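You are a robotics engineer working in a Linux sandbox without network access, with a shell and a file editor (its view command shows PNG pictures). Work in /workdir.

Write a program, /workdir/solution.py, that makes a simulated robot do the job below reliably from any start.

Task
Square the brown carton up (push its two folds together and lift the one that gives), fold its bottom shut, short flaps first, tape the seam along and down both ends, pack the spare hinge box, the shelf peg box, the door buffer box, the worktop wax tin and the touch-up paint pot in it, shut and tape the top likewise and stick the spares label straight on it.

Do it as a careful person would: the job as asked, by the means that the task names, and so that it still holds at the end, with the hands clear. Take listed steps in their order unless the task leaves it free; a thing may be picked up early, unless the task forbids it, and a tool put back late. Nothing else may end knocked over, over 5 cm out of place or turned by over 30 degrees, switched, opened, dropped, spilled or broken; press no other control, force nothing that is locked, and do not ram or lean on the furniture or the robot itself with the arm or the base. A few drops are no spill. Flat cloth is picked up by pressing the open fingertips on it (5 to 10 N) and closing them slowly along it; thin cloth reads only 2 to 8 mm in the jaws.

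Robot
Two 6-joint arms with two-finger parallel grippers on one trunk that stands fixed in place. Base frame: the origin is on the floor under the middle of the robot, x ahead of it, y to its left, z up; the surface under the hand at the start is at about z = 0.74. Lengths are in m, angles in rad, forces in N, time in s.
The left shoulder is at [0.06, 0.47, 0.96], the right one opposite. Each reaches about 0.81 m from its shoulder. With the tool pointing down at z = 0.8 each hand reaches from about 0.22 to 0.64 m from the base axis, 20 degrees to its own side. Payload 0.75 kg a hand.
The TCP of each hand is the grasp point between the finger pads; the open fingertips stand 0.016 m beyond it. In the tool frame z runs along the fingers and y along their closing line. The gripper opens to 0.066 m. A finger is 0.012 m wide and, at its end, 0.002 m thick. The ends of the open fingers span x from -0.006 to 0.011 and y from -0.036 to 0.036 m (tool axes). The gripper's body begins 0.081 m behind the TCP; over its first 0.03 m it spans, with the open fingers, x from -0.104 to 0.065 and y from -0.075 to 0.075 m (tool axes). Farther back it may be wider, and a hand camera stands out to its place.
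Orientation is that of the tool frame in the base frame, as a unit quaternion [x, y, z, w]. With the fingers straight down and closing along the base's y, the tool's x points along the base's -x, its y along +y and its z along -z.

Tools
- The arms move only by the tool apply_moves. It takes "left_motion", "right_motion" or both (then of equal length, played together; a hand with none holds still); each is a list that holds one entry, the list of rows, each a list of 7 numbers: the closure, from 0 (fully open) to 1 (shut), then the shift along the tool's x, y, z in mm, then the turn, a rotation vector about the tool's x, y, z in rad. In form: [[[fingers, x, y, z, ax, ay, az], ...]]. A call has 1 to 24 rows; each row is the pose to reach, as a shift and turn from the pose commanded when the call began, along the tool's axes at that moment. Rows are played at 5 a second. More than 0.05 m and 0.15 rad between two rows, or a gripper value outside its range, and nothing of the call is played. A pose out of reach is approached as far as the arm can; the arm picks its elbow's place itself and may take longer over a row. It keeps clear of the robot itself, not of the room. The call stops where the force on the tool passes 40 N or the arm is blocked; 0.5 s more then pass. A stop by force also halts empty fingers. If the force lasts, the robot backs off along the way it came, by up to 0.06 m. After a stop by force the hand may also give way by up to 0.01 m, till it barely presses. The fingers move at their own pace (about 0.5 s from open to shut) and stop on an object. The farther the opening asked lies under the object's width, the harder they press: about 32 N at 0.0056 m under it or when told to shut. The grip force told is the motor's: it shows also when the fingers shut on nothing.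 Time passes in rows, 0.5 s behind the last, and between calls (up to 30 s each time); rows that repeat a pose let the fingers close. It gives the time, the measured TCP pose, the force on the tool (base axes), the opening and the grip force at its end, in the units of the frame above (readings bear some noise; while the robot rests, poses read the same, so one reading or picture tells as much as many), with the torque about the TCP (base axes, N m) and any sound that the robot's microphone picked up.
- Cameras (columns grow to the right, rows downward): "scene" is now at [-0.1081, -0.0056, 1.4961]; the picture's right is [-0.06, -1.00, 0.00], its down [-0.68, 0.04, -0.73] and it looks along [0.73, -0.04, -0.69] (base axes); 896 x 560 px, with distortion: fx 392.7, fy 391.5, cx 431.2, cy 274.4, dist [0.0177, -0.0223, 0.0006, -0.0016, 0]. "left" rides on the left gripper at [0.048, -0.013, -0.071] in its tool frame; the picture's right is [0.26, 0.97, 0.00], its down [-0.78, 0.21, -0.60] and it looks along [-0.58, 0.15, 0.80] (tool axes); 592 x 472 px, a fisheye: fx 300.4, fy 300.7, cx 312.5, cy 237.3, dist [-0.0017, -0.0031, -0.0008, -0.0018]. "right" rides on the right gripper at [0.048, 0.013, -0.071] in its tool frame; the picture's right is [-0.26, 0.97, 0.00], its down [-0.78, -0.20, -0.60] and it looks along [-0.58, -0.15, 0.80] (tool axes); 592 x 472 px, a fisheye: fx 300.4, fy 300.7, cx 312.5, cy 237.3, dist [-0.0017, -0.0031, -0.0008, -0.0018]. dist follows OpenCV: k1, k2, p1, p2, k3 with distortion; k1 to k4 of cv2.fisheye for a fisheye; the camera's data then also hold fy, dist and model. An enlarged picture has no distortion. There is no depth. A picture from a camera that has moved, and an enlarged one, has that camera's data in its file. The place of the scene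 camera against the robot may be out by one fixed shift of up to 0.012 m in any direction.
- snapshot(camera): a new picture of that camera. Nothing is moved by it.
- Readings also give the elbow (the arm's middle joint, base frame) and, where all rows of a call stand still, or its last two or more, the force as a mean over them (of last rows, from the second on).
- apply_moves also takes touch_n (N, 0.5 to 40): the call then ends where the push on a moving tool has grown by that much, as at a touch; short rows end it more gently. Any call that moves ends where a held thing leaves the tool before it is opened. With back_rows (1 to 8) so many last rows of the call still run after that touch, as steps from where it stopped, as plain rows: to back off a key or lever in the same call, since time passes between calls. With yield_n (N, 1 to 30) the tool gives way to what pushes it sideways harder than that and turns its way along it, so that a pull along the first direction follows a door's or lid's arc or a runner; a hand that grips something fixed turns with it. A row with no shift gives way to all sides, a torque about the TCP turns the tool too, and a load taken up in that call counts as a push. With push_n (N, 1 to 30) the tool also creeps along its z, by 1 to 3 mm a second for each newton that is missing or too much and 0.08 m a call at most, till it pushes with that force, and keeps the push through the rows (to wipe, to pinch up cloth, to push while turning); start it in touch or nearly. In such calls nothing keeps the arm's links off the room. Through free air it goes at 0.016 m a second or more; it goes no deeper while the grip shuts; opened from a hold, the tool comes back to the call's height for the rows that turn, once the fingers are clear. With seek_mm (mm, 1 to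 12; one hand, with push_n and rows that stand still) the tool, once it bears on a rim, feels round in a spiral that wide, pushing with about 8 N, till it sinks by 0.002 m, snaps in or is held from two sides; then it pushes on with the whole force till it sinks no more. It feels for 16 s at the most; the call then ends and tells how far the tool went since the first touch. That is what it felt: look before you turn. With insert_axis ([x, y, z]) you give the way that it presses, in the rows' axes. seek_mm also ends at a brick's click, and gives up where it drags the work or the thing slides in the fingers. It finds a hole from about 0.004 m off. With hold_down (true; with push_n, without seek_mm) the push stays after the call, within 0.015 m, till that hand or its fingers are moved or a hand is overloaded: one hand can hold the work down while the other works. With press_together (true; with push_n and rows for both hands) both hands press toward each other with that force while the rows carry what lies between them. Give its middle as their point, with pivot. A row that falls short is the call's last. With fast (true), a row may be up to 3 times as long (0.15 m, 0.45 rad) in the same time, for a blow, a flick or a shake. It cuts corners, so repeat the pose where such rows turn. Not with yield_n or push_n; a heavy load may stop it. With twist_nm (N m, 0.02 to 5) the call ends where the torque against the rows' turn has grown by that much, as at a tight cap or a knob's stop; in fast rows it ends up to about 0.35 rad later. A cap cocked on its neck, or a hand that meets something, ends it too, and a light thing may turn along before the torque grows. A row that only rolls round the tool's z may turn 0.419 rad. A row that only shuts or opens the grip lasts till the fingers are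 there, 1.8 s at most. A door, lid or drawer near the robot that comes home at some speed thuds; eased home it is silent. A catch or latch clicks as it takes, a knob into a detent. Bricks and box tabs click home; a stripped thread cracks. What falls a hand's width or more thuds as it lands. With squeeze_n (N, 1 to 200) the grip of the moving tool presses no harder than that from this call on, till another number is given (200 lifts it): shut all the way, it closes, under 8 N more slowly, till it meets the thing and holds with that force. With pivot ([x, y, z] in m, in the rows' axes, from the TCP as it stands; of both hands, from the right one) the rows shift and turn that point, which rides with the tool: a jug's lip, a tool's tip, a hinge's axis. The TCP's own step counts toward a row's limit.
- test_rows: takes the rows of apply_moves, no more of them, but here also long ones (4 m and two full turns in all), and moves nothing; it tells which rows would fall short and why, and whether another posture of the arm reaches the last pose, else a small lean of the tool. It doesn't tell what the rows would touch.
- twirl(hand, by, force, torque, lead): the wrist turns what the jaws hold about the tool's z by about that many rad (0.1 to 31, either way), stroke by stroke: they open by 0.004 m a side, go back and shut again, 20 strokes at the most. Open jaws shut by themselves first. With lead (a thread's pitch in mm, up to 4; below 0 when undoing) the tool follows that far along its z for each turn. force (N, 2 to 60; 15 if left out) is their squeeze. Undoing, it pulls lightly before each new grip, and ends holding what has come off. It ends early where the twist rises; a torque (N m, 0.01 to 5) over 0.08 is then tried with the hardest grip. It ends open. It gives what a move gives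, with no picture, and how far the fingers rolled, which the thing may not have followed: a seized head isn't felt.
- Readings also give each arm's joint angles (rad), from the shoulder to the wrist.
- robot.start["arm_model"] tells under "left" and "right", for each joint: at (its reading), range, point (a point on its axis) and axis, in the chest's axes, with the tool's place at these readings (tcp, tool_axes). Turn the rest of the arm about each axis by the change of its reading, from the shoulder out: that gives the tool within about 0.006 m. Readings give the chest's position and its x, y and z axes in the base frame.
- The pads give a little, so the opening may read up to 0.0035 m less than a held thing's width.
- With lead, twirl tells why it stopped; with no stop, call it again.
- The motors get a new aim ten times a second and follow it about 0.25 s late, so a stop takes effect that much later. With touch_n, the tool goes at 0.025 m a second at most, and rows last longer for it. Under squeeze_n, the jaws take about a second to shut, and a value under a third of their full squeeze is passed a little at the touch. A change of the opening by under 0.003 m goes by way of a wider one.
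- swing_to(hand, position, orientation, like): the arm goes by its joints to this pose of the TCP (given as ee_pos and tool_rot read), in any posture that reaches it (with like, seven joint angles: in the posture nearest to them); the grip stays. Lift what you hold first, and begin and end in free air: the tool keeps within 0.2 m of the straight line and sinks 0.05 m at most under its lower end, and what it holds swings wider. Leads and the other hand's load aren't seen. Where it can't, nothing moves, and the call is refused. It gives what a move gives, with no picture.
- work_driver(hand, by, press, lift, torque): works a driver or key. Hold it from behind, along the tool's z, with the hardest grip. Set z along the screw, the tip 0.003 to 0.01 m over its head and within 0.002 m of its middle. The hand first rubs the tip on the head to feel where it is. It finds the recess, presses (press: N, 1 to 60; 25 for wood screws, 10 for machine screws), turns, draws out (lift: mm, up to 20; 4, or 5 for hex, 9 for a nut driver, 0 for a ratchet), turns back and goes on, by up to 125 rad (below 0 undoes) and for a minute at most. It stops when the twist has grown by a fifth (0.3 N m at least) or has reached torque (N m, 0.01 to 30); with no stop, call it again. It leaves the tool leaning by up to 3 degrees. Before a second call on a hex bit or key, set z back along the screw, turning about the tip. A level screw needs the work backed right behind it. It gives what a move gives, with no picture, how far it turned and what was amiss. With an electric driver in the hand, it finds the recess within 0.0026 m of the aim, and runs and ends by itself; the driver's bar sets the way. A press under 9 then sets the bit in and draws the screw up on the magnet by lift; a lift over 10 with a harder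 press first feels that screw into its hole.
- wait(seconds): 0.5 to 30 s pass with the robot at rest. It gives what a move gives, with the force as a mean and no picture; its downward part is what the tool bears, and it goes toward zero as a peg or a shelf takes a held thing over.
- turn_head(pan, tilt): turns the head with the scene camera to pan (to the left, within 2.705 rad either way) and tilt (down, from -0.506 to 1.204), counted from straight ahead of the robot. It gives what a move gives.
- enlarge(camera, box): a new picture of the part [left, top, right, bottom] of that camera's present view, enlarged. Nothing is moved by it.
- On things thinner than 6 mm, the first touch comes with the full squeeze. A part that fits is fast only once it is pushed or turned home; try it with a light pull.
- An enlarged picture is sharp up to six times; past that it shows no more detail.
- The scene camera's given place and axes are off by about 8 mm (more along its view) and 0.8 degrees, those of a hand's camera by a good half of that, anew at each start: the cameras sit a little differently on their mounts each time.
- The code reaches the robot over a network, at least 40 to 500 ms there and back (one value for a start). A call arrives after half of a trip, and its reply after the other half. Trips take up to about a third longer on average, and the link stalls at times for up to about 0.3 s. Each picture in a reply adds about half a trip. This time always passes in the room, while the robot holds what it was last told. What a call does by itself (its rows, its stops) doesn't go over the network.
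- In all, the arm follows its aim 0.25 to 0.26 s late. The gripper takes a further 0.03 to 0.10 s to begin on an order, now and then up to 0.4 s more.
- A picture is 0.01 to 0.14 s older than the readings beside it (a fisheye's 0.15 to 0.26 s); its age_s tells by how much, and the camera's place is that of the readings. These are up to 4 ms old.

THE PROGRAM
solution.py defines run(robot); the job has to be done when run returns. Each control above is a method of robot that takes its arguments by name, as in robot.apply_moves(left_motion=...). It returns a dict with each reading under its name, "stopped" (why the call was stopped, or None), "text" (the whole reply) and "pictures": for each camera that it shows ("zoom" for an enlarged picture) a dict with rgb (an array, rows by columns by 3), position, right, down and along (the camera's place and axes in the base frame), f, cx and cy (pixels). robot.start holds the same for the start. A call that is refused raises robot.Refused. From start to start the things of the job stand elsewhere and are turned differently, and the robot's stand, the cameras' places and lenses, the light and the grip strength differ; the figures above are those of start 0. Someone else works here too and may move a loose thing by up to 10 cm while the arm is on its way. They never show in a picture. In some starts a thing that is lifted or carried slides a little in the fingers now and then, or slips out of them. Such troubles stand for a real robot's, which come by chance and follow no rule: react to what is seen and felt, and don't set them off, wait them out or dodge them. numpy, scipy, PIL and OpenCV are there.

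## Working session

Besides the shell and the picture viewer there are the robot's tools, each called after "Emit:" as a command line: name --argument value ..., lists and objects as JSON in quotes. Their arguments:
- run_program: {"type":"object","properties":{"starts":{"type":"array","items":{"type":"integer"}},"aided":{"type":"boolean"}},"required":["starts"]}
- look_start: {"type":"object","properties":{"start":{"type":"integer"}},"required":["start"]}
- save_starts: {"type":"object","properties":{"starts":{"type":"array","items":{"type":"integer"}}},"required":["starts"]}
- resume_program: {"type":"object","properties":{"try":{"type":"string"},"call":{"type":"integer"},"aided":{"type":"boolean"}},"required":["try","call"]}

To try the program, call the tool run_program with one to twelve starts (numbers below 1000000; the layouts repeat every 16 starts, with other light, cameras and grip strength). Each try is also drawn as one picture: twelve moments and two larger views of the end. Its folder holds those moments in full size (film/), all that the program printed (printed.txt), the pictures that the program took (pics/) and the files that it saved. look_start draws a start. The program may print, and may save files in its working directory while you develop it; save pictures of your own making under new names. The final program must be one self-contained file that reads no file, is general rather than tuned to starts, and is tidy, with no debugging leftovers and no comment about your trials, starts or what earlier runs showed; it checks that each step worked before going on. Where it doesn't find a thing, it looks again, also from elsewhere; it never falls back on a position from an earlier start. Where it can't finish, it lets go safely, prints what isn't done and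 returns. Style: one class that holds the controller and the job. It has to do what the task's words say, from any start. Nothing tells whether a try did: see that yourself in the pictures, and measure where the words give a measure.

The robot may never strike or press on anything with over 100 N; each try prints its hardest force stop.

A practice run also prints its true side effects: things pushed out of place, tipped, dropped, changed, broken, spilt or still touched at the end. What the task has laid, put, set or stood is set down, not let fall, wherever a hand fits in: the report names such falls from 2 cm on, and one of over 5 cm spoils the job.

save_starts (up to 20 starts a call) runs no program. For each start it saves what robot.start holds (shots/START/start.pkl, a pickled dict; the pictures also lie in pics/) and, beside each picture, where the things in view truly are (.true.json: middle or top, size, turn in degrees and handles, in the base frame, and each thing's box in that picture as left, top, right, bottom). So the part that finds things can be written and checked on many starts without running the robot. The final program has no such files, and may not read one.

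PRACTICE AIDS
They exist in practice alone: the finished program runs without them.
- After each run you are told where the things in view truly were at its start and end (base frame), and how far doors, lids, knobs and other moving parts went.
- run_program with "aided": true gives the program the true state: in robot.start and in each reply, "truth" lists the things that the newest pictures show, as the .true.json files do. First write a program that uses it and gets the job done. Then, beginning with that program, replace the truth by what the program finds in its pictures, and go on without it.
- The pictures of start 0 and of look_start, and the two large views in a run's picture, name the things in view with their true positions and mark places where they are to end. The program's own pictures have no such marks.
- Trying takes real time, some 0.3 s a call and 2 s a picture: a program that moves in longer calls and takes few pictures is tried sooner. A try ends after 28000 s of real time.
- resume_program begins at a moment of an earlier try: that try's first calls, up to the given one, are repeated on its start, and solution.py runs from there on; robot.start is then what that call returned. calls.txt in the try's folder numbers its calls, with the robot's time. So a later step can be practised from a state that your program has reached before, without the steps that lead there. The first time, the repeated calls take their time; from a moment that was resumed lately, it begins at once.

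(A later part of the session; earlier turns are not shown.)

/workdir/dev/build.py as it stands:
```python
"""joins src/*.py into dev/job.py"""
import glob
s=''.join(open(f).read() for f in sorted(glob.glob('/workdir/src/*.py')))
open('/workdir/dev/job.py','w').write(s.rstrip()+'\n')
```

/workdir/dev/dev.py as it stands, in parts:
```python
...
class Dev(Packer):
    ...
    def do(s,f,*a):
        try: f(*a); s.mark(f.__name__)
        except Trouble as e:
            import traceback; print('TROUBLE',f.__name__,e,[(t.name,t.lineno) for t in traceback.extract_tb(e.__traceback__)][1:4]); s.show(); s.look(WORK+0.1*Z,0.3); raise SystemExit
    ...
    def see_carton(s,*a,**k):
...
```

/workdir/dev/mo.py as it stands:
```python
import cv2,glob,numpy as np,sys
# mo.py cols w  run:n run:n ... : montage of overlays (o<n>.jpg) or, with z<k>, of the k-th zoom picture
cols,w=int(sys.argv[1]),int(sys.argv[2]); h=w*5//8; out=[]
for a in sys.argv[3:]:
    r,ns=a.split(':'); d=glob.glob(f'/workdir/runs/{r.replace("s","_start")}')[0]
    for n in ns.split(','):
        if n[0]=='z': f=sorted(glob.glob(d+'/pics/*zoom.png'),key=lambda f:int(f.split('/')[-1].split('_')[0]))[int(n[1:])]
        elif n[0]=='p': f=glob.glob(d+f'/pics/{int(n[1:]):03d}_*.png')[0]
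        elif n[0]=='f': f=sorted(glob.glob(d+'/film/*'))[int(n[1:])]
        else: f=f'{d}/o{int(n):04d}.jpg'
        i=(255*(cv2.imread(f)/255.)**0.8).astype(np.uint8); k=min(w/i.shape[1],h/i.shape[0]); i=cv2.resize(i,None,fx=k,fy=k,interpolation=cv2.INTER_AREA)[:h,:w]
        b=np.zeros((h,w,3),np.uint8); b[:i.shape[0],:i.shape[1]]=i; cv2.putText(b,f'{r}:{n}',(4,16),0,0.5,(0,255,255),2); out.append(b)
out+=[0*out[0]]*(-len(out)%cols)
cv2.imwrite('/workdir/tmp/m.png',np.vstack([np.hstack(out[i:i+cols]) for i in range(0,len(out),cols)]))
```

```bash
cd /workdir; sed -n '/^def carton_faces/,/^def goods_/p' src/20_vision.py | head -150; python3 dev/mo.py 3 520 122s1:245,283,504
```

```text
def carton_faces(upper, lower):
    """The outer and inner faces of the walls, then of the upper and the lower flaps, each far, left, near, right.

    A corner is (a, b, height), and lies in the plan at the complex place a + b exp(i angle between the walls).
    """
    faces = []
    for end, bends in ((0, [0] * 4), (1, upper), (-1, lower)):
        for side, bend in enumerate(bends):
            long, way = side % 2, 1 if side < 2 else -1
            run, out = np.array([[1, 0, 0], [1j * way, 0, 0]] if long else [[0, 1, 0], [0, -1j * way, 0]])
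            middle = way * (WIDTH * Y if long else LENGTH * X)
            run = run * ((LENGTH if long else WIDTH) - 0.003 * abs(end))
            if end:
                root = middle + end * HINGE[long] * Z
                rise = FLAP * (end * np.cos(bend) * Z - np.sin(bend) * out)
                out = np.cos(bend) * out + end * np.sin(bend) * Z
            else:
                root, rise = middle - HINGE[long] * Z, 2 * HINGE[long] * Z
            face = np.array([root - run, root + run, root + run + rise, root - run + rise])
            faces += [face + BOARD * out, face]
    return np.array(faces)


def carton_points(points, rows, height):
    """Model points in the room for each row (x, y, yaw, angle); with no height of its middle, the carton lies."""
    x, y, yaw, angle = np.reshape(np.transpose(rows), (4, -1) + (1,) * (points.ndim - 1))
    plan, z = points[..., 0] + points[..., 1] * np.exp(1j * angle), points[..., 2].real
    if height is None:
        plan = plan + WIDTH * np.exp(1j * angle)
        plan, z, height = plan.real + 1j * z, plan.imag, TABLE + BOARD
    plan = plan * np.exp(1j * yaw)
    return np.stack(np.broadcast_arrays(plan.real + x, plan.imag + y, z + height), axis=-1)


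def carton_lines(view, faces, row, height, only=slice(None)):
    """The edges of the faces, or only of some, that the camera can see."""
    lines, solid = rims(faces[only]), carton_points(faces, [row], height)[0]
    return lines[unhidden(view, carton_points(lines, [row], height)[0].mean(axis=1), solid)]


def fit_carton(view, faces, row, height, spread):
    """Where the carton is, within spread of row, and how well its edges that no arm hides fit there."""
    tries = int(np.clip(np.prod(1 + np.array(spread) / [0.008, 0.008, 0.06, 0.12]) * 2, 600, 20000))
    for stride, spread, tries in ((4, spread, tries), (1, np.minimum(spread, [0.005, 0.005, 0.04, 0.06]), 300)):
        lines = carton_lines(view, faces, row, height)[::stride]
        row, _ = fit_edges(view, lambda rows: carton_points(lines, rows, height), row, spread, tries)
    return row, edge_fit(view, carton_points(lines, [row], height)[0])


def fit_flap(view, carton, row, k, spread):
    """The bend of an upper flap, within spread degrees of what it is thought to be."""

    def fit(bend):
        faces = carton_faces(np.where(np.arange(4) == k, bend, carton.upper), carton.lower)
        lines = carton_lines(view, faces, row, carton.height, slice(8 + 2 * k, 10 + 2 * k))
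        return edge_fit(view, carton_points(lines, [row], carton.height)[0], blur=2)

    bends = carton.upper[k] + rad(np.arange(-spread, spread + 1, 1.5))
    return max(bends[(bends > rad(-75)) & (bends < rad(110))], key=fit)


def edge_fit(view, lines, least=30, blur=1):
    """The mean support of the lines that no arm hides; few lines count for less."""
    free = sample(~view.hidden, project(view, lines.mean(axis=1)))
    return edge_support(view, lines[free], blur).sum() / max(free.sum(), least)
```

View /workdir/tmp/m.png

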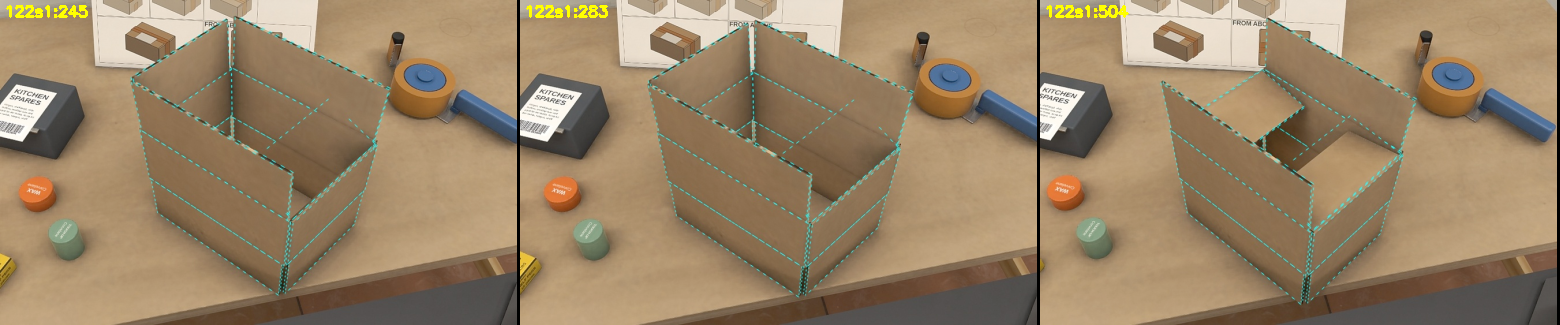

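```bash
cd /workdir; cat src/75_tape.py; for k in 2 3; do echo "--- $k"; grep -v "touch\|trim" runs/122_start$k/log.txt | cut -c1-130 | grep -A30 "== lay_ready" | head -24; done; echo; grep -v "touch\|trim" runs/122_start4/log.txt | cut -c1-130 | tail -22
```

```text
    # ---- the tape ----

    def gun_pose(self, roller, pitch, ahead):
        """The tool pose that brings the held gun's roller to a point, its nose pitched down by so many degrees."""
        u, v = dipped(ahead, pitch), dipped(ahead, pitch - 90)
        return along(pose(roller, np.column_stack([u, v, np.cross(u, v)])), -ROLLER) @ self.held["right"].grip

    def note_grip(self, grip):
        self.held["right"].grip = grip
        self.load["right"] = (4.5, np.c_[put(inverse(grip), GUN_BALLS[:, :3]), GUN_BALLS[:, 3]])
        self.nose["right"] = put(inverse(grip), ROLLER)

    def take_gun(self):
        """Lift the tape gun by its handle."""
        self.find_gun()
        grips = [self.gun @ tool(GUN_GRIP, dipped(X, dip), Y) for dip in (31, 36, 41, 46, 51)]
        T = self.choose("right", [[shift(T, 0.07 * Z), T] for T in grips], 0, (*GUN_PARTS, "left"), near=0.008)[1]
        grip = inverse(self.gun) @ T
        self.closure["right"] = 0.0
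        self.travel("right", [shift(T, 0.07 * Z), T])
        if not still_there(self.look(put(self.gun, ROLL), 0.14), "bluish", put(self.gun, drum(0.072, 0) + ROLL + 0.024 * Z)):
            raise Trouble("the tape gun has moved")
        self.go("right", T, step=0.01)
        self.grip(1, "right")
        if not 0.012 < self.gap("right") < 0.03:
            self.grip(0, "right")
            raise Trouble("the tape gun is not in the jaws")
        for name in GUN_PARTS:
            del self.things[name]
        self.held["right"] = SimpleNamespace(name="tape gun", home=T, opening=0)
        self.note_grip(grip)
        self.by("right", 0.16 * Z, step=0.02)

    def see_gun(self):
        """Find how the gun sits in the jaws, from the edges of its side plate and its roll as seen in a few poses."""
        arcs = [drum(diameter, 0)[2:17] + ROLL - 0.025 * Z for diameter in (0.106, 0.072)]
        lines = dashes([edge for line in (GUN_PLATE, *arcs) for edge in zip(line, line[1:])]) - GUN_GRIP
        seat, sights = along(inverse(self.held["right"].grip), GUN_GRIP), []
        for yaw in (45, 15, 65, 30):
            with suppress(NoRoom):
                self.travel("right", self.choose("right", [[self.gun_pose(np.array([0.5, y, z]), 55, heading(rad(yaw)))]
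                                                           for y, z in product((-0.15, -0.25, -0.35), (0.98, 1.03))]))
                T = self.at("right")
                view = self.look(put(T @ seat, [0.13, 0, 0]), 0.19)
                view.hidden[:] = False
                x, fit = fit_edges(view, lambda rows: np.array([put(T @ seat @ nudge(row), lines) for row in rows]),
                                   np.zeros(6), [0.008, 0.006, 0.008, 0.05, 0.25, 0.06])
                if fit > 0.3:
                    sights.append((view, T, project(view, put(T @ seat @ nudge(x), GUN_PLATE - GUN_GRIP)), GUN_PLATE - GUN_GRIP))
            if len(sights) > 1:
                S, misfit = fit_outline(sights, [seat], np.array([0.003, 0.001, 0.003, 0.02, 0.08, 0.02]))
                if misfit < 0.003:
                    return self.note_grip(inverse(along(S, -GUN_GRIP)))
        raise Trouble("the tape gun is not to be seen in the hand")

    def return_gun(self):
        home = self.held["right"].home
        self.set_down("right", [shift(home, 0.08 * Z), home])
        self.nose["right"] = TIP * Z
        self.note_gun()

    def tape_path(self, marks):
        f, yaw = self.frame()[1], self.carton.row[2]
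        return [self.gun_pose(self.top() + (x * f + z * Z) / 1000, pitch, heading(yaw + rad(skew))) for x, z, pitch, skew, _, _ in marks]

    def roll_tape(self, marks):
        """Lead the roller along marks, and tell what was heard meanwhile."""
        self.heard, f = "", self.frame()[1]
        self.go("right", self.tape_path(marks), [ahead * f + up * Z for *_, ahead, up in marks], step=0.006, turn=0.04)
        return self.heard

    def tape_seam(self):
        """Tape up the far wall, along the seam and down the near wall, while the left hand holds the flaps."""
        for tries_left in (2, 1, 0):
            try:
                self.take_gun()
                break
            except Trouble:
                if not tries_left or "right" in self.held:
                    raise
                self.back_off("right")
                self.park("right")
        self.see_gun()
        self.see_carton(0.008, 3, 2)
        _, f, n = self.frame()
        self.travel("right", self.tape_path(TAPE_ON + TAPE_OFF))
        self.go("left", self.aim["left"], push=-22 * Z)
        if "rip" not in self.roll_tape(TAPE_ON[1:]):
            raise Trouble("the tape does not catch")
        aside = shift(self.aim["left"], 0.06 * n + 0.05 * f)
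        self.go("left", [shift(self.aim["left"], 0.03 * Z + 0.03 * n), shift(aside, 0.03 * Z), shift(aside, 0.005 * Z)], step=0.012)
        self.go("left", aside, push=-24 * Z, step=0.004)
        self.roll_tape(TAPE_OFF)
        self.by("left", 0.04 * Z + 0.03 * n, step=0.012)
        self.return_gun()
        view = self.find_carton()
        seam = self.top() + np.linspace(0.114, -0.114, 20)[:, None] * self.frame()[1]
        taped = sample(coloured(view, "tape"), project(view, seam))
        if taped.mean() < 0.75 or not (taped[:2].any() and taped[-2:].any()):
            raise Trouble("the tape does not lie along the whole seam")
--- 2
== lay_ready  [230] 412s
[235] C 0.475 -0.125 -81 3 f0.40 e3,1,1 w2.0 t0
[252] C 0.472 -0.127 -81 27 f0.31 e-2,0,1 wNone t0
[252] open_carton: the carton has not opened far enough open_carton:1904 push_folds:1403
[267] C 0.476 -0.126 -81 24 f0.36 e2,1,1 wNone t0
== survey  [267] 470s
[272] C 0.476 -0.126 -82 24 f0.36 e2,1,0 w24.3 t0
[285] C 0.475 -0.129 -81 28 f0.35 e2,1,0 wNone t0
[285] open_carton: the carton has not opened far enough open_carton:1904 push_folds:1403
[296] C 0.475 -0.129 -81 26 f0.37 e2,1,0 wNone t0
== survey  [296] 518s
[301] C 0.475 -0.129 -81 26 f0.36 e2,1,0 w26.4 t0
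[314] C 0.475 -0.129 -80 27 f0.36 e3,2,0 wNone t0
[314] open_carton: the carton has not opened far enough open_carton:1904 push_folds:1403
[329] C 0.475 -0.129 -80 27 f0.37 e3,2,-0 wNone t0
== survey  [329] 576s
[334] C 0.474 -0.130 -80 27 f0.36 e2,1,-0 w27.3 t0
[347] C 0.470 -0.134 -78 27 f0.36 e2,1,0 wNone t0
[347] open_carton: the carton has not opened far enough open_carton:1904 push_folds:1403
[351] Stopped because the carton has not opened far enough. open_carton:1904 push_folds:1403
--- 3
== lay_ready  [212] 376s
[216] C 0.472 -0.124 -81 2 f0.39 e-4,-0,0 w2.0 t0
[230] C 0.472 -0.124 -81 42 f0.09 e-5,1,0 wNone t0
[232] C 0.474 -0.126 -81 19 f0.37 e-3,-1,0 wNone t0
[232] open_carton: the carton has not opened far enough open_carton:1904 push_folds:1403
[243] C 0.474 -0.126 -81 19 f0.36 e-3,-1,0 wNone t0
== survey  [243] 461s
[247] C 0.474 -0.126 -81 17 f0.35 e-3,-1,0 w17.9 t0
[259] C 0.474 -0.126 -81 42 f0.07 e1,-5,-2 wNone t0
[261] C 0.470 -0.122 -79 18 f0.37 e-3,-1,-0 wNone t0
[261] open_carton: the carton has not opened far enough open_carton:1904 push_folds:1403
[272] C 0.469 -0.123 -79 18 f0.36 e-4,-2,-0 wNone t0
== survey  [272] 542s
[276] C 0.469 -0.123 -79 18 f0.35 e-4,-2,-0 w18.6 t0
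[288] C 0.469 -0.123 -79 42 f0.09 e-3,-3,-0 wNone t0
[290] C 0.469 -0.121 -79 20 f0.37 e-3,-1,0 wNone t0
[290] open_carton: the carton has not opened far enough open_carton:1904 push_folds:1403
[301] C 0.469 -0.121 -79 20 f0.37 e-3,-1,0 wNone t0
== survey  [301] 632s
[305] C 0.468 -0.121 -79 19 f0.35 e-4,-1,0 w19.5 t0
[317] C 0.468 -0.121 -79 42 f0.07 e-2,-5,-1 wNone t0
[319] C 0.466 -0.117 -78 21 f0.38 e-4,-1,-0 wNone t0
[319] open_carton: the carton has not opened far enough open_carton:1904 push_folds:1403
[323] Stopped because the carton has not opened far enough. open_carton:1904 push_folds:1403

[506] C 0.412 -0.121 41 87 f0.33 e3,6,2 w87.7 t90 |94/93 -1/0 95/91 -0/-1
[516] C 0.414 -0.149 47 87 f0.34 e6,5,1 wNone t90 |94/- -1/- 95/- -0/-
== slide  [516] 998s
[520] C 0.414 -0.149 47 87 f0.30 e5,5,1 w87.7 t90 |94/90 -1/0 95/91 -0/-1
[525] C 0.412 -0.150 47 87 f0.31 e5,5,1 w87.7 t90 |90/90 90/84 90/91 90/90
[530] C 0.408 -0.147 47 88 f0.28 e2,6,1 w87.8 t90 |90/91 90/88 90/91 92/90
== shut_long_flaps  [530] 1033s
== take_gun  [536] 1047s
== see_gun  [542] 1067s
[543] C 0.409 -0.148 47 88 f0.27 e2,6,1 w87.8 t90 |90/91 90/88 90/91 90/90
[566] C 0.411 -0.149 47 87 f0.34 e4,5,1 wNone t90 |90/- 90/- 90/- 90/-
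== tape_seam  [566] 1151s
[584] C 0.411 -0.149 47 87 f0.31 e3,5,1 w87.8 t90 |90/91 90/90 90/91 90/90
[592] C 0.406 -0.190 10 88 f0.33 e4,6,1 wNone t90 |90/- 90/- 90/- 90/-
== slide  [592] 1202s
[598] C 0.405 -0.190 10 88 f0.31 e4,6,1 w87.8 t90 |90/91 90/90 90/91 90/90
[609] C 0.405 -0.190 10 92 f0.03 e11,13,-87 wNone t92 |0/- 5/- 5/- 0/0
[611] C 0.388 -0.209 5 92 f0.14 e2,-5,88 wNone t92 |-0/- 6/- 4/- -0/0
[611] stand_upright: the carton is not as it should be stand_upright:1918 turn_over:1284 find_carton:1219 see_carton:134 see_carto
[625] C 0.405 -0.190 10 92 f0.03 e11,13,-87 wNone t92 |-2/- 7/- 72/- 3/0
[627] C 0.382 -0.207 4 93 f0.17 e-4,-3,87 wNone t92 |-2/- 7/- 72/- -24/0
[629] Stopped because the carton is not as it should be. survey:945 find_carton:1219 see_carton:134 see_carton:1200
```

```bash
cd /workdir; cat src/50_goods.py; sed -n 534,541p runs/122_start1/calls.txt | cut -c1-250
```

```text
    # ---- the goods ----

    def grips(self, good, depth=0.022, leans=None):
        """Tool poses in the frame of a good that hold it across its short side, leaning ahead and aside."""
        leans = leans or [(lean, aside) for aside in (0, 14, -14) for lean in (0, 15, -15, 30, -30, 42, -42, 52, -52)]
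        yaws = rad(np.arange(0, 360, 20)) if good.round else (0, np.pi)
        height = max(good.size[2] / 2 - depth, 0.007 - good.size[2] / 2)
        grips = []
        for (lean, aside), yaw in product(leans, yaws):
            end = height * Z + 0.007 * np.tan(rad(lean)) * heading(yaw)
            T = along(tip(end, dipped(heading(yaw), 90 - lean), heading(yaw + np.pi / 2)), [-0.003, 0, 0])
            grips.append(turned(T, heading(yaw), rad(aside), height * Z))
        return grips

    def way_to(self, hand, name, grips):
        """The way down to a good by the best of some grips, and the closure of the jaws for it."""
        good = self.goods[name]
        opening = max(0, 1 - (good.size[1] + 0.018) / JAW)
        paths = [[shift(T, 0.045 * Z), T] for T in (good.T @ grip for grip in grips)]
        return self.choose(hand, paths, opening, (name, *HANDS), near=0.012), opening

    def pick(self, hand, name, grips):
        """Lift a good by the best of some grips; gives the grip."""
        good = self.goods[name]
        (above, T), opening = self.way_to(hand, name, grips)
        self.closure[hand] = opening
        self.travel(hand, [above, T])
        if not still_there(self.look(good.T[:3, 3], 0.1), GOODS[name][0], put(good.T, good.corners)):
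            raise Trouble(f"the {name} has moved")
        for height in (good.size[2] / 2, 0):
            self.go(hand, shift(T, height * Z), step=0.008)
            if self.lag(hand)[2] > 0.005:
                raise Trouble(f"the fingers came down on the {name}")
        self.grip(1, hand)
        if abs(self.gap(hand) + 0.0015 - good.size[1]) > 0.006:
            self.grip(opening, hand)
            raise Trouble(f"the {name} is not in the jaws")
        grip = inverse(good.T) @ T
        del self.things[name]
        self.held[hand] = SimpleNamespace(name=name, home=T, opening=opening)
        self.load[hand] = (0.8, np.array([[*inverse(grip)[:3, 3], np.linalg.norm(good.size[:2]) / 2]]))
        self.go(hand, above, step=0.015)
        return grip

    def set_down(self, hand, path):
        """Bring what a hand holds along a path to rest, let go, and go back the same way."""
        self.travel(hand, path)
        if self.gap(hand) < 0.01:
            raise Slip(f"the {self.held[hand].name} has slipped out")
        self.go(hand, path[1:-1] + [shift(path[-1], 0.012 * Z)], step=0.015)
        self.go(hand, shift(path[-1], -0.002 * Z), step=0.004)
        del self.load[hand]
        self.grip(self.held.pop(hand).opening, hand)
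        self.go(hand, path[-2::-1], step=0.015)

    def free_spots(self, name, xs, ys):
        """Places on the table with room for a good and for fingers round it, the roomiest first."""
        spots = np.array([(x, y, TABLE + self.goods[name].size[2] / 2) for y in ys for x in xs
                          if x > self.edge + 0.05 and y < self.left_edge - 0.045])
        room = np.min([box_distance(*box, spots) for other, box in self.things.items() if other != name], axis=0)
        order = np.argsort(-np.minimum(room, 0.085), kind="stable")
        return spots[order[room[order] > 0.05]][:12]

    def shift_good(self, hand, name, goals):
        """Carry a good to one of some poses on the table."""
        good = self.goods[name]
        grip = self.pick(hand, name, self.grips(good))
        goals = [T @ grip for T in goals]
        balls = self.load.pop(hand)
        try:
            path = self.choose(hand, [[shift(T, 0.045 * Z), T] for T in goals], self.held[hand].opening, near=0.012)
        finally:
            self.load[hand] = balls
        good.T = path[-1] @ inverse(grip)
        self.set_down(hand, path)
        self.things[name] = (good.T, good.size / 2)

    def free_good(self, name):
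        """Draw a good away from its neighbours with a fingertip on its top."""
        good = self.find_good(name)
        middle, near = good.T[:3, 3], np.arange(-0.06, 0.061, 0.015)
        touches = [resting(tip(middle, dipped(heading(yaw), dip), roll * heading(yaw + np.pi / 2)), middle[2] + good.size[2] / 2, 0)
                   for dip, yaw, roll in product((75, 60, 45), rad([45, -45, 90, 0, -90]), (1, -1))]
        hand = "left" if middle[1] > 0.03 else "right"
        path = self.choose(hand, [[shift(T, 0.04 * Z), T, shift(T, spot - middle), shift(T, spot - middle + 0.04 * Z)]
                                  for spot in self.free_spots(name, middle[0] + near, middle[1] + near)[:4] for T in touches],
                           1, (name,), near=0.008)
        self.closure[hand] = 1.0
        self.travel(hand, path)
        self.go(hand, [path[1], *path[1:], path[3]], step=0.006, push=np.outer([0, -5, -5, 0, 0], Z))
        self.park(hand)

    def clear_away(self, name):
        """Stand a good to the left of where the carton is worked on."""

        def places(xs, ys):
            return [flat(spot, yaw) for spot in self.free_spots(name, xs, ys) for yaw in rad(np.arange(0, 360, 45))]

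        good = self.find_good(name)
        if good.T[1, 3] - good.size[0] / 2 > 0.1:
            return
        try:
            self.way_to("left", name, self.grips(good))
        except NoRoom:
            self.park("left")
            self.shift_good("right", name, places(np.arange(0.27, 0.44, 0.02), (0.04, 0.02, 0.06, 0, 0.08, -0.02)))
            self.park("right")
            self.find_good(name)
        self.shift_good("left", name, places(np.arange(0.28, 0.62, 0.02), np.arange(0.19, 0.47, 0.02)))

    def clear_table(self):
        """Clear all goods away, from the left on; one that is hemmed in waits for the others."""
        waiting = sorted((name for name in GOODS if name not in self.packed), key=lambda name: -self.goods[name].T[1, 3])
        for turn in range(4):
            for name in list(waiting):
                with suppress(NoRoom):
                    if turn > 1:
                        self.free_good(name)
                    self.attempt(self.clear_away, name)
                    waiting.remove(name)
        self.park()
534 1184.0 s enlarge
535 1189.2 s apply_moves
536 1189.4 s enlarge
537 1191.6 s apply_moves
538 1193.2 s apply_moves
539 1195.8 s apply_moves
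540 1197.1 s apply_moves
541 1198.9 s apply_moves
```

```bash
cd /workdir; python3 dev/mo.py 4 400 122s1:533,z-4,z-1 122s4:592,598,609 122s2:252 122s3:232; ls runs/122_start1/pics | tail -12
```

```text
577_zoom.json
577_zoom.png
582_zoom.json
582_zoom.png
588_zoom.json
588_zoom.png
589_zoom.json
589_zoom.png
591_zoom.json
591_zoom.png
605_zoom.json
605_zoom.png
```

View /workdir/tmp/m.png

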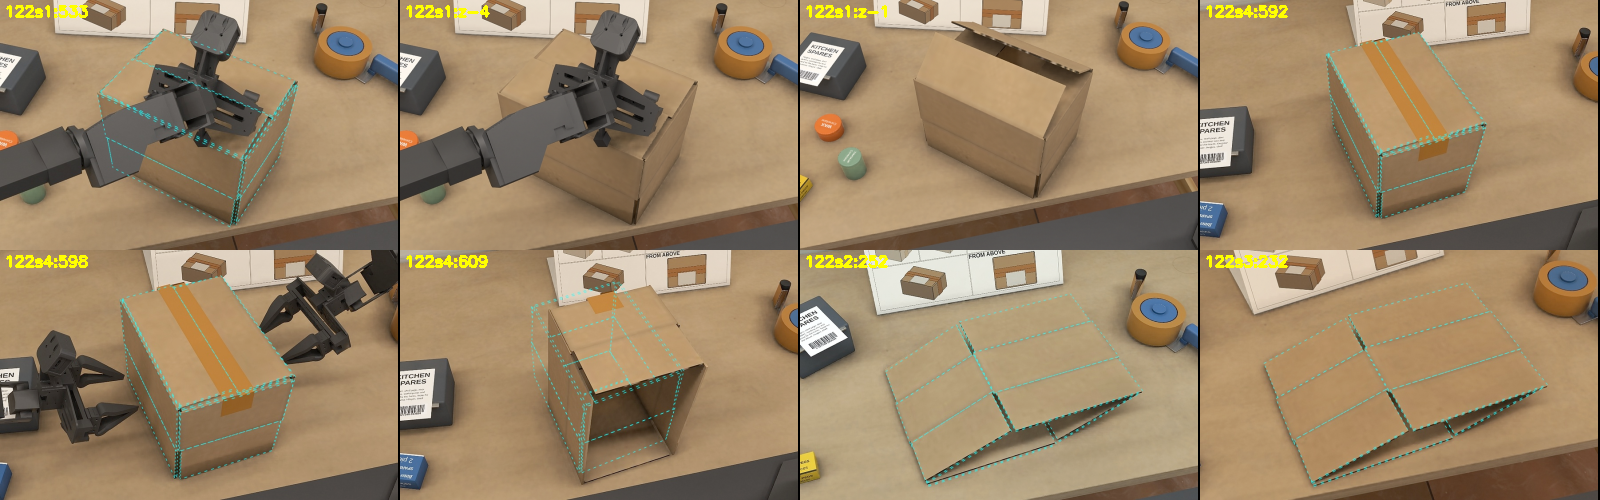

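```bash
cd /workdir; ls runs/122_start1 | grep -v "^o0"; cat runs/122_start1/printed.txt | cut -c1-400 | tail -8; grep -h "leaflet" runs/122_start4/log.txt | tail -2 | sed 's/.*edge/edge/'; sed -n 596,606p runs/122_start4/calls.txt; cat solution.py; cat src/40_eyes.py | sed -n '/def park/,$p' | head -120
```

```text
calls.txt
film
film.png
log.txt
pics
printed.txt
solution.py
state.pkl
views.pkl
[283] shut_and_tape: a short flap stands too high shut_and_tape:1910 shut_short_flaps:1573
[345] shut_and_tape: a short flap stands too high shut_and_tape:1910 shut_short_flaps:1573
[415] shut_and_tape: a short flap stands too high shut_and_tape:1910 shut_short_flaps:1573
[539] shut_and_tape: a move fell short: stopped in row 8 (right hand): the held thing left the tool; the commanded pose is now the measu shut_and_tape:1913 tape_seam:1711 take_gun:1667 by:710
[549] Stopped because a move fell short: stopped in row 8 (right hand): the held thing left the tool; the commanded pose is now the meas shut_and_tape:1913 tape_seam:1711 take_gun:1667 by:710
1097s real
edge 0.224 0.355 leaflet [ 0.8  -0.39] -1 [0.1  0.22 0.13]
edge 0.224 0.355 leaflet [ 0.8  -0.39] -1 [0.1  0.22 0.13]
596 1239.3 s apply_moves
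597 1240.2 s apply_moves
598 1240.3 s enlarge
599 1243.3 s apply_moves
600 1249.0 s apply_moves
601 1254.5 s apply_moves
602 1259.9 s apply_moves
603 1261.7 s apply_moves
604 1263.2 s apply_moves
605 1270.6 s apply_moves
606 1273.7 s apply_moves
import sys; sys.path.insert(0,'/workdir/dev')
from dev import *
def run(robot):
    full(robot)
    def park(self, *hands):
        for hand in hands or HANDS:
            if np.linalg.norm(self.aim[hand][:3, 3] - PARKS[hand]) > 0.01:
                self.travel(hand, tool(PARKS[hand], -Z, Y))

    def face_table(self):
        self.things["leaflet"] = (pose([0.85, -0.3, 0.9]), np.array([0.27, 0.4, 0.2]))
        self.things["unseen"] = (pose([0.5, 0, TABLE]), np.array([0.5, 1, 0.08]))
        self.park()
        self.call("turn_head", pan=-0.22, tilt=0.9)
        picture = self.call("snapshot", camera="scene")["pictures"]["scene"]
        self.scene = view_of(picture)
        spots = np.mgrid[0.35:0.55:0.01, -0.5:0.3:0.01, TABLE:1].reshape(3, -1).T
        self.table_tones = np.median(sample(tones(picture["rgb"]), project(self.scene, spots)), axis=0)

    def showing(self, hand, low, high, least_dip):
        """A free pose, between two heights, in which the camera sees both fingertips, if there is one."""
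        side, eye = 1 if hand == "left" else -1, self.scene.eye[:3, 3]
        for _ in range(3000):
            x, y, z, dip, yaw, roll = self.rng.uniform([self.edge + 0.04, -0.15, low, least_dip, -120, -120],
                                                       [0.55, self.left_edge - 0.05 if side > 0 else 0.6, high, 90, 30, 120])
            T = tip([x, side * y, z], dipped(heading(rad(side * yaw)), dip), heading(rad(side * yaw + 90)))
            T = resting(turned(T, T[:3, 2], rad(roll), T[:3, 3]), z)
            room, track = best_track(hand, [shift(T, 0.05 * Z), T])
            if room > 0.3 and (self.clearances(hand, track, 0).min(axis=0)[1:] > 0.025).all():
                middles, radii = arm_balls(hand, track[-1:], hand_balls(0)[4:])
                rays = np.array([unit(end - eye) for end in finger_ends(T)])
                apart = np.linalg.norm(np.cross(middles[0, :, None] - eye, rays), axis=-1) - radii[:, None]
                if apart.min() > 0.012 and (middles[0, :, 2] - radii).min() > TABLE + 0.012:
                    return T

    def calibrate(self, count, touch):
        """Show the fingertips to the camera, in the air or on the table, and find its errors and those of the joints."""
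        for k, hand in enumerate(HANDS):
            self.grip(0, hand)
            shown = sum(arm == k for arm, _ in self.touches) if touch else 0
            for _ in range(2 * count):
                T = self.showing(hand, *((TABLE, TABLE, 65) if touch else (0.85, 1.02, 15))) if shown < count else None
                if T is None:
                    break
                self.travel(hand, [shift(T, 0.05 * Z), T] if touch else T)
                with suppress(Trouble):
                    if touch and self.touch_table(hand, T):
                        self.touches.append((k, self.joints(hand) - self.offset[hand]))
                view = self.look(T[:3, 3], 0.11)
                marks = finger_marks(view, self.at(hand), self.gap(hand))
                view = SimpleNamespace(eye=inverse(nudge(self.camera_error, WORK)) @ view.eye, f=view.f, centre=view.centre)
                self.sightings += [(k, self.joints(hand) - self.offset[hand], view, *mark) for mark in marks]
                if touch:
                    self.go(hand, shift(T, 0.05 * Z))
                shown += bool(marks)
            self.park(hand)
        errors, misfit = fit_errors(self.sightings, self.touches)
        if misfit > 0.002 or len(self.sightings) < 20:
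            raise Trouble("the arms and the camera do not agree")
        self.camera_error = errors[12:]
        for hand, offset in zip(HANDS, errors.reshape(3, 6)):
            self.offset[hand], self.q[hand] = offset, self.q[hand] + offset - self.offset[hand]
            self.aim[hand] = forward(hand, self.q[hand])

    def touch_table(self, hand, T):
        self.go(hand, shift(T, 0.01 * Z), step=0.015)
        for depth in (0.004, 0.009, 0.014):
            self.go(hand, shift(T, -depth * Z), step=0.0025)
            if self.lag(hand)[2] > 0.003:
                return True
        return False

    def survey(self):
        """Find everything on the table; what the carton now hides counts as standing where it was last seen."""
        self.park()
        if self.carton.height is None:
            self.find_furniture()
        finders = {name: partial(self.find_good, name) for name in GOODS if name not in self.packed}
        for name, find in {**finders, "label feeder": self.find_label, "tape gun": self.find_gun}.items():
            with suppress(Trouble if name in self.things else ()):
                find()
        folded = min(self.carton.upper[[LEFT, RIGHT]]) > rad(30)
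        self.find_carton(np.array([not folded, 1, not folded, 1]) * (150 if self.carton.height else 0))
        self.things.pop("unseen", None)

    def find_furniture(self):
        """The table's near and left edges, and the leaflet that stands at its back."""
        view = self.look([0.5, -0.1, TABLE], 0.7)
        spots = np.mgrid[0.2:0.42:0.002, -0.6:0.3:0.01, TABLE:1].transpose(1, 2, 3, 0)[:, :, 0]
        wood = (np.abs(sample(view.tones, project(view, spots))) < [0.12, 0.15, 0.2]).all(axis=-1)
        self.edge = np.median(spots[np.cumsum(wood - 0.5, axis=0).argmin(axis=0), 0, 0])
        spots = np.mgrid[0.36:0.75:0.01, 0.335:0.55:0.005, TABLE:1].transpose(1, 2, 3, 0)[:, :, 0]
        strips = np.median(sample(view.tones, project(view, spots)), axis=0)
        self.left_edge = spots[0, np.argmax(np.r_[np.abs(strips[3:] - strips[:-3]).max(axis=1), 1] > 0.06), 1] + 0.01
        feet = [sight(view, pixels, TABLE) for pixels in blobs(coloured(view, "white"), 3, 300)]
        feet = [p[(p[:, 0] > 0.4) & (p[:, 0] < 0.85) & (np.abs(p[:, 1] + 0.25) < 0.45)] for p in feet]
        feet = [p for p in feet if len(p) > 300 and np.ptp(p[:, 1]) > 0.22]
        if feet:
            points = min(feet, key=lambda p: p[:, 0].min())
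            depths = {yaw: points @ heading(yaw) for yaw in rad(np.arange(-40, 41))}
            yaw = max(depths, key=lambda yaw: (depths[yaw] < depths[yaw].min() + 0.015).sum())
            local = put(inverse(flat([0, 0, 0], yaw)), points[depths[yaw] < depths[yaw].min() + 0.02])
            middle = put(flat([0, 0, 0], yaw), [local[:, 0].min() + 0.1, (local[:, 1].min() + local[:, 1].max()) / 2, 0.87])
            self.things["leaflet"] = (flat(middle, yaw), np.array([0.1, np.ptp(local[:, 1]) / 2 + 0.005, 0.13]))

    def search(self, name, colour, z, fit, half):
        """Look for a thing where it was last seen, then at each patch of its colour, then with the arms away."""
        for attempt in range(3):
            if attempt == 0 and name in self.things:
                places = [self.things[name][0][:3, 3]]
            else:
                if attempt == 2:
                    self.park()
                view = self.look([0.48, -0.12, TABLE], 0.66)
                patches = blobs(coloured(view, colour), 3, (0.012 * pixels_per_metre(view, WORK)) ** 2)
                places = [sight(view, pixels.mean(axis=0), z) for pixels in patches]
                places = [p for p in places if self.edge - 0.03 < p[0] < 0.8 and -0.8 < p[1] < 0.6
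                          and box_distance(*self.things["leaflet"], p) > 0][:4]
            for place in places:
                view = self.look(place, half)
                scale = pixels_per_metre(view, place)
                for pixels in blobs(coloured(view, colour), 0.005 * scale, (0.015 * scale) ** 2)[:3]:
                    found = fit(view, pixels, sight(view, pixels.mean(axis=0), z))
                    if found is not None:
```

```bash
cd /workdir; cat > solution.py <<'E'
import sys; sys.path.insert(0,'/workdir/dev')
from dev import *
def run(robot):
    s=Dev(robot,('122_start4',592))
    s.see_carton()
    Dev.split=1; Dev.watch=(np.array([0.42,-0.19,0.9]),0.32)
    s.do(s.turn_over)
E
```

```text
(no output)
```

Emit:
resume_program --try "122_start4" --call 592 --aided true

```text
start 4: the program crashed; ended at 1219 s after 1 calls; force stops 0; side effects: none; picture: runs/123_start4/film.png
truly, at the start (base frame, m): brown carton middle [0.375, -0.298, 0.742], turned -92.0 degrees; spare hinge box middle [0.332, 0.174, 0.757], turned 71.0 degrees; brown carton inside top [0.33, -0.296, 0.828], turned -92.0 degrees; shelf peg box middle [0.492, -0.021, 0.753], turned -32.0 degrees; door buffer box middle [0.456, -0.098, 0.755], turned 170.0 degrees; worktop wax tin middle [0.304, -0.095, 0.753], turned -63.0 degrees; touch-up paint pot middle [0.566, -0.201, 0.765], turned -99.0 degrees; spares label middle [0.45, 0.137, 0.815], turned -97.0 degrees; brown carton front bottom flap middle [0.281, -0.295, 0.742], turned to 0.0 degrees (shut 90.0, open 0.0); brown carton back bottom flap middle [0.275, -0.464, 0.752], turned to 0.0 degrees (shut 90.0, open 0.0); brown carton left bottom flap middle [0.286, -0.26, 0.749], turned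 to 0.0 degrees (shut 90.0, open 0.0); brown carton back wall middle [0.369, -0.468, 0.752], turned to 178.0 degrees (shut 90.0, open 0.0); brown carton left wall middle [0.376, -0.263, 0.749], turned to 2.0 degrees (shut 90.0, open 0.0); brown carton front top flap middle [0.469, -0.301, 0.742], turned to 0.0 degrees (shut 90.0, open 0.0); brown carton left top flap middle [0.466, -0.266, 0.749], turned to 0.0 degrees (shut 90.0, open 0.0); brown carton back top flap middle [0.463, -0.471, 0.752], turned to 0.0 degrees (shut 90.0, open 0.0)
truly, at the end (base frame, m): brown carton middle [0.484, -0.132, 0.742], turned -77.0 degrees; spare hinge box middle [0.332, 0.174, 0.757], turned 71.0 degrees; brown carton inside top [0.44, -0.142, 0.828], turned -77.0 degrees; shelf peg box middle [0.605, 0.254, 0.753], turned -46.0 degrees; door buffer box middle [0.287, 0.304, 0.755], turned 1.0 degrees; worktop wax tin middle [0.466, 0.282, 0.753], turned -77.0 degrees; touch-up paint pot middle [0.384, 0.262, 0.765], turned -57.0 degrees; spares label middle [0.45, 0.137, 0.815], turned -97.0 degrees; blue tape gun middle [0.451, -0.693, 0.769], turned 26.0 degrees
truly, parts that move: brown carton front bottom flap turns from 90 (shut) to 0 (open) degrees: 0 at the start, 0 to 0.2 on the way, 0.1 at the end; brown carton back bottom flap turns from 90 (shut) to 0 (open) degrees: 0 at the start, 0 to 0 on the way, 0 at the end; brown carton left bottom flap turns from 90 (shut) to 0 (open) degrees: 0 at the start, 0 to 9.8 on the way, 1.1 at the end; brown carton back wall turns from 90 (shut) to 0 (open) degrees: 178 at the start, 95.6 to 178 on the way, 155.2 at the end; brown carton left wall turns from 90 (shut) to 0 (open) degrees: 2 at the start, 2 to 84.4 on the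 way, 24.8 at the end; brown carton front top flap turns from 90 (shut) to 0 (open) degrees: 0 at the start, 0 to 0 on the way, 0 at the end; brown carton left top flap turns from 90 (shut) to 0 (open) degrees: 0 at the start, -0.3 to 0 on the way, -0.3 at the end; brown carton back top flap turns from 90 (shut) to 0 (open) degrees: 0 at the start, 0 to 0 on the way, 0 at the end
[593] C 0.406 -0.190 10 88 f0.03 e-90,28,87 wNone t0 |90/- 90/- 90/- 90/-
Traceback (most recent call last):
  File "solution.py", line 5, in run
    s.see_carton()
    ~~~~~~~~~~~~^^
  File "/workdir/dev/dev.py", line 134, in see_carton
    try: v=Packer.see_carton(s,*a,**k)
           ~~~~~~~~~~~~~~~~~^^^^^^^^^^
  File "/workdir/dev/job.py", line 1200, in see_carton
    raise Trouble("the carton is not as it should be")
job.Trouble: the carton is not as it should be
```

```bash
cd /workdir; cat src/80_pack.py; sed -n '/def find_good/,$p' src/40_eyes.py; grep -n "==" runs/122_start1/log.txt | head -4; grep -n "==" runs/122_start3/log.txt | head -12
```

```text
    # ---- packing ----

    def berth(self, name, offset=(1, 1, 1)):
        """Where a good is to stand, lying across the carton."""
        floor = flat([*self.carton.row[:2], TABLE + 2 * BOARD + GOODS[name][1][2] / 2], self.carton.row[2])
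        return floor @ flat(BERTHS[name] * offset, np.pi / 2)

    def packing_paths(self, name, grip):
        """The ways down into the carton to a good's berth, with the good either way round."""
        berth = shift(self.berth(name), -self.drift * self.frame()[1])
        way = [shift(self.berth(name, (0.7, 0.7, 0)), 0.2 * Z), shift(berth, 0.045 * Z), berth]
        turn = np.pi / 2 - np.arctan2(grip[1, 1], grip[0, 1])
        return [[T @ flat([0, 0, 0], turn + half) @ grip for T in way] for half in (0, np.pi)]

    def packing_grips(self, name):
        """The grips with which the right hand can bring a good to its berth."""
        good = self.goods[name]
        choices = [self.grips(good, 0.016, [(lean, 0)]) for lean in (0, 12, -12, 22, -22, 30)]
        scores = [max(self.rate("right", path, 1 - good.size[1] / JAW, ("carton", *HANDS), 0.012)
                      for path in self.packing_paths(name, grips[0])) for grips in choices]
        if max(scores) <= 0:
            raise NoRoom(f"no way into the carton for the {name}")
        return [grip for grips, score in zip(choices, scores) if score > 0.8 * max(scores) for grip in grips]

    def pack(self, name):
        """Put a good in the carton; the left hand first brings it within reach of the right if need be."""
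        self.find_good(name)
        grips = self.packing_grips(name)
        try:
            self.way_to("right", name, grips)
        except NoRoom:
            self.hand_over(name, grips)
        grip = self.pick("right", name, grips)
        self.see_carton(0.008, 3)
        load = self.load.pop("right")
        path = self.choose("right", self.packing_paths(name, grip), 1 - self.goods[name].size[1] / JAW, ("carton",), near=0.012)
        self.load["right"] = load
        self.goods[name].T = path[-1] @ inverse(grip)
        self.held["right"].opening = 1 - (self.goods[name].size[1] + 0.01) / JAW
        self.travel("right", path)
        self.see_carton(0.006, 2)
        self.set_down("right", path)
        self.check_berth(name)

    def check_berth(self, name):
        """See that a good stands at its berth, by the far and right edges of its top, and aim better for the next."""
        view, (colour, size, _) = self.find_carton(), GOODS[name]
        berth, (_, f, n) = self.berth(name), self.frame()
        scale = pixels_per_metre(view, berth[:3, 3])
        for pixels in blobs(coloured(view, colour) & outline(view, put(berth, block(size)), 0.02), 0.005 * scale, (0.015 * scale) ** 2):
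            top = sight(view, pixels, berth[2, 3] + size[2] / 2) - berth[:3, 3]
            ahead, aside = np.percentile(top @ f, 99.5) - size[1] / 2, np.percentile(top @ n, 0.5) + size[0] / 2
            if max(abs(ahead), abs(aside)) < 0.014:
                self.drift += 0.6 * ahead
                self.packed.append(name)
                return self.note_carton()
        raise Trouble(f"the {name} is not at its place in the carton")

    def hand_over(self, name, grips):
        """The left hand stands a good where the right can take it by one of some grips."""
        good, goals = self.goods[name], []
        for spot, yaw in product(self.free_spots(name, np.arange(0.29, 0.44, 0.02), (0.04, 0.02, 0.06, 0)), rad(np.arange(0, 180, 30))):
            paths = [[shift(T, 0.045 * Z), T] for T in (flat(spot, yaw) @ grip for grip in grips[::1 + 2 * good.round])]
            if len(goals) < 12 and any(self.rate("right", path, 0, (name, *HANDS), 0.012) > 0.7 for path in paths):
                goals += [flat(spot, yaw), flat(spot, yaw + np.pi)]
        self.shift_good("left", name, goals)
        self.park("left")
        self.find_good(name)

    # ---- the label ----

    def take_label(self):
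        """Peel the label off its feeder by the end that stands out; gives the way its jaws face."""
        self.find_label()
        d, front = self.label[:3, 0], put(self.label, -LABEL[0] / 2 * X)
        paths = [[tip(front + x * d + z * Z, dipped(d, dip), roll * Z) for x, z in ((-0.03, 0.012), (0.015, 0), (-0.09, 0.036), (-0.09, 0.14))]
                 for dip, roll in product((20, 25, 30), (1, -1))]
        path = self.choose("left", paths, 0.55, ("label feeder",), near=0.01)
        self.closure["left"] = 0.55
        self.travel("left", path)
        if not still_there(self.look(front, 0.16), "white", put(self.label, block(LABEL))):
            raise Trouble("the label has moved")
        self.go("left", path[1], step=0.006)
        self.grip(1, "left")
        self.go("left", path[2], step=0.006)
        self.go("left", path[3], step=0.015)
        return np.sign(path[0][2, 1])

    def stick_label(self):
        """Lay the label beside the tape, along the carton, and press it on."""
        roll = self.take_label()
        self.see_carton(0.008, 3)
        _, f, n = self.frame()
        end = self.top() + 0.043 * n - LABEL[0] / 2 * f
        path = [tip(end + x * f + z * Z, dipped(f, dip), roll * Z)
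                for x, z, dip in ((0.024, 0.12, 30), (0.024, 0.07, 30), (0.018, 0.045, 28), (0.015, 0.025, 25), (0.015, 0.01, 22))]
        self.load["left"] = (0, np.array([[0, 0, 0.05, 0.04], [0, 0, 0.09, 0.04]]))
        self.travel("left", path)
        del self.load["left"]
        self.go("left", path[1:], step=0.006)
        self.dab(end + 0.09 * f, False)
        self.grip(0.8, "left")
        self.go("left", [shift(path[-1], 0.004 * Z - 0.04 * f), shift(path[-1], 0.05 * Z - 0.07 * f)], step=0.006)
        self.by("right", 0.03 * Z, step=0.01)
        self.park("left")
        for x in (0.06, 0.035, 0.01, 0.104):
            self.dab(end + x * f, True)
        self.park()

    def dab(self, point, lift):
        _, f, n = self.frame()
        touches = [resting(tip(point, dipped(way, dip), roll * n), point[2], 0.04)
                   for way, dip, roll in product((f, -f), (90, 80, 70), (1, -1))]
        path = self.choose("right", [[shift(T, 0.04 * Z), T] for T in touches], 0.4, ("carton", *FLAPS), near=0.01)
        self.closure["right"] = 0.4
        self.travel("right", path)
        self.go("right", [shift(path[1], 0.008 * Z), path[1]] + [path[0]] * lift, step=0.006, push=[0 * Z, -6 * Z] + [0 * Z] * lift)
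    def find_good(self, name):
        colour, size, is_round = GOODS[name]
        solid = drum(size[0], size[2]) if is_round else block(size)

        def fit(view, pixels, middle):
            whole, best, least = with_print(view, pixels, pixels_per_metre(view, middle)), None, 0.003
            for order in ([0, 1, 2], [0, 2, 1], [1, 2, 0]):
                corners, upright = solid[:, order], is_round and order[2] == 2
                starts = [flat([*middle[:2], TABLE + size[order[2]] / 2], k * np.pi / 4) for k in range(1 if upright else 4)]
                T, misfit = fit_outline([(view, np.eye(4), whole, corners)], starts, LEVEL_DOUBT)
                if misfit < least:
                    best, least = SimpleNamespace(T=T, size=size[order], corners=corners, round=upright), misfit - 0.001
                if least < 0.0003:
                    break
            return best

        good = self.goods[name] = self.search(name, colour, TABLE + size[2] / 2, fit, 0.13)
        self.things[name] = (good.T, good.size / 2)
        return good

    def find_label(self):
        """The label on its feeder; its x axis points into the feeder."""

        def fit(view, pixels, middle):
            starts = [flat(middle, yaw) for yaw in (-0.5, 0, 0.5)]
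            T, misfit = fit_outline([(view, np.eye(4), pixels, block(LABEL))], starts, LEVEL_DOUBT)
            return flat(T[:3, 3], wrap(yaw_of(T), np.pi)) if misfit < 0.003 else None

        self.label = self.search("label feeder", "white", TABLE + 0.075, fit, 0.15)
        self.things["label feeder"] = (along(self.label, [0.0145, 0, -0.037]), np.array([0.0715, 0.06, 0.039]))

    def find_gun(self):
        def fit(view, pixels, middle):
            scale = pixels_per_metre(view, middle)
            blue = blobs(coloured(view, "bluish"), 2, (0.03 * scale) ** 2)
            away = [sight(view, part.mean(axis=0), middle[2]) - middle for part in blue]
            hubs, handles = ([k for k, d in enumerate(away) if near < np.linalg.norm(d) < far] for near, far in ((0, 0.06), (0.09, 0.17)))
            if hubs and handles:
                parts = [(pixels, drum(0.106, 0.05) + ROLL), (blue[hubs[0]], drum(0.072, 0) + ROLL + 0.024 * Z),
                         (blue[handles[0]], block([0.124, 0.02, 0.03]) + HANDLE)]
                start = along(flat(middle, np.arctan2(*-away[handles[0]][1::-1]) - 0.2), -ROLL * [1, 1, 0])
                T, misfit = fit_outline([(view, np.eye(4), *part) for part in parts], [start], LEVEL_DOUBT)
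                return T if misfit < 0.003 else None

        self.gun = self.search("tape gun", "tape", TABLE + 0.029, fit, 0.24)
        self.note_gun()

    def note_gun(self):
        for name, (middle, half) in GUN_PARTS.items():
            self.things[name] = (along(self.gun, middle), np.array(half))
4:== survey  [105] 223s
14:== survey  [150] 287s
16:== clear_away spare hinge box [151] 289s
17:== clear_away door buffer box [152] 290s
3:== survey  [103] 209s
12:== survey  [157] 281s
14:== clear_away door buffer box [158] 282s
15:== clear_away spare hinge box [159] 284s
16:== clear_away touch-up paint pot [160] 285s
17:== clear_away shelf peg box [173] 309s
19:== clear_away worktop wax tin [189] 334s
20:== clear_table  [192] 338s
22:== survey  [203] 355s
26:== lay_ready  [212] 376s
34:== survey  [243] 461s
42:== survey  [272] 542s
```

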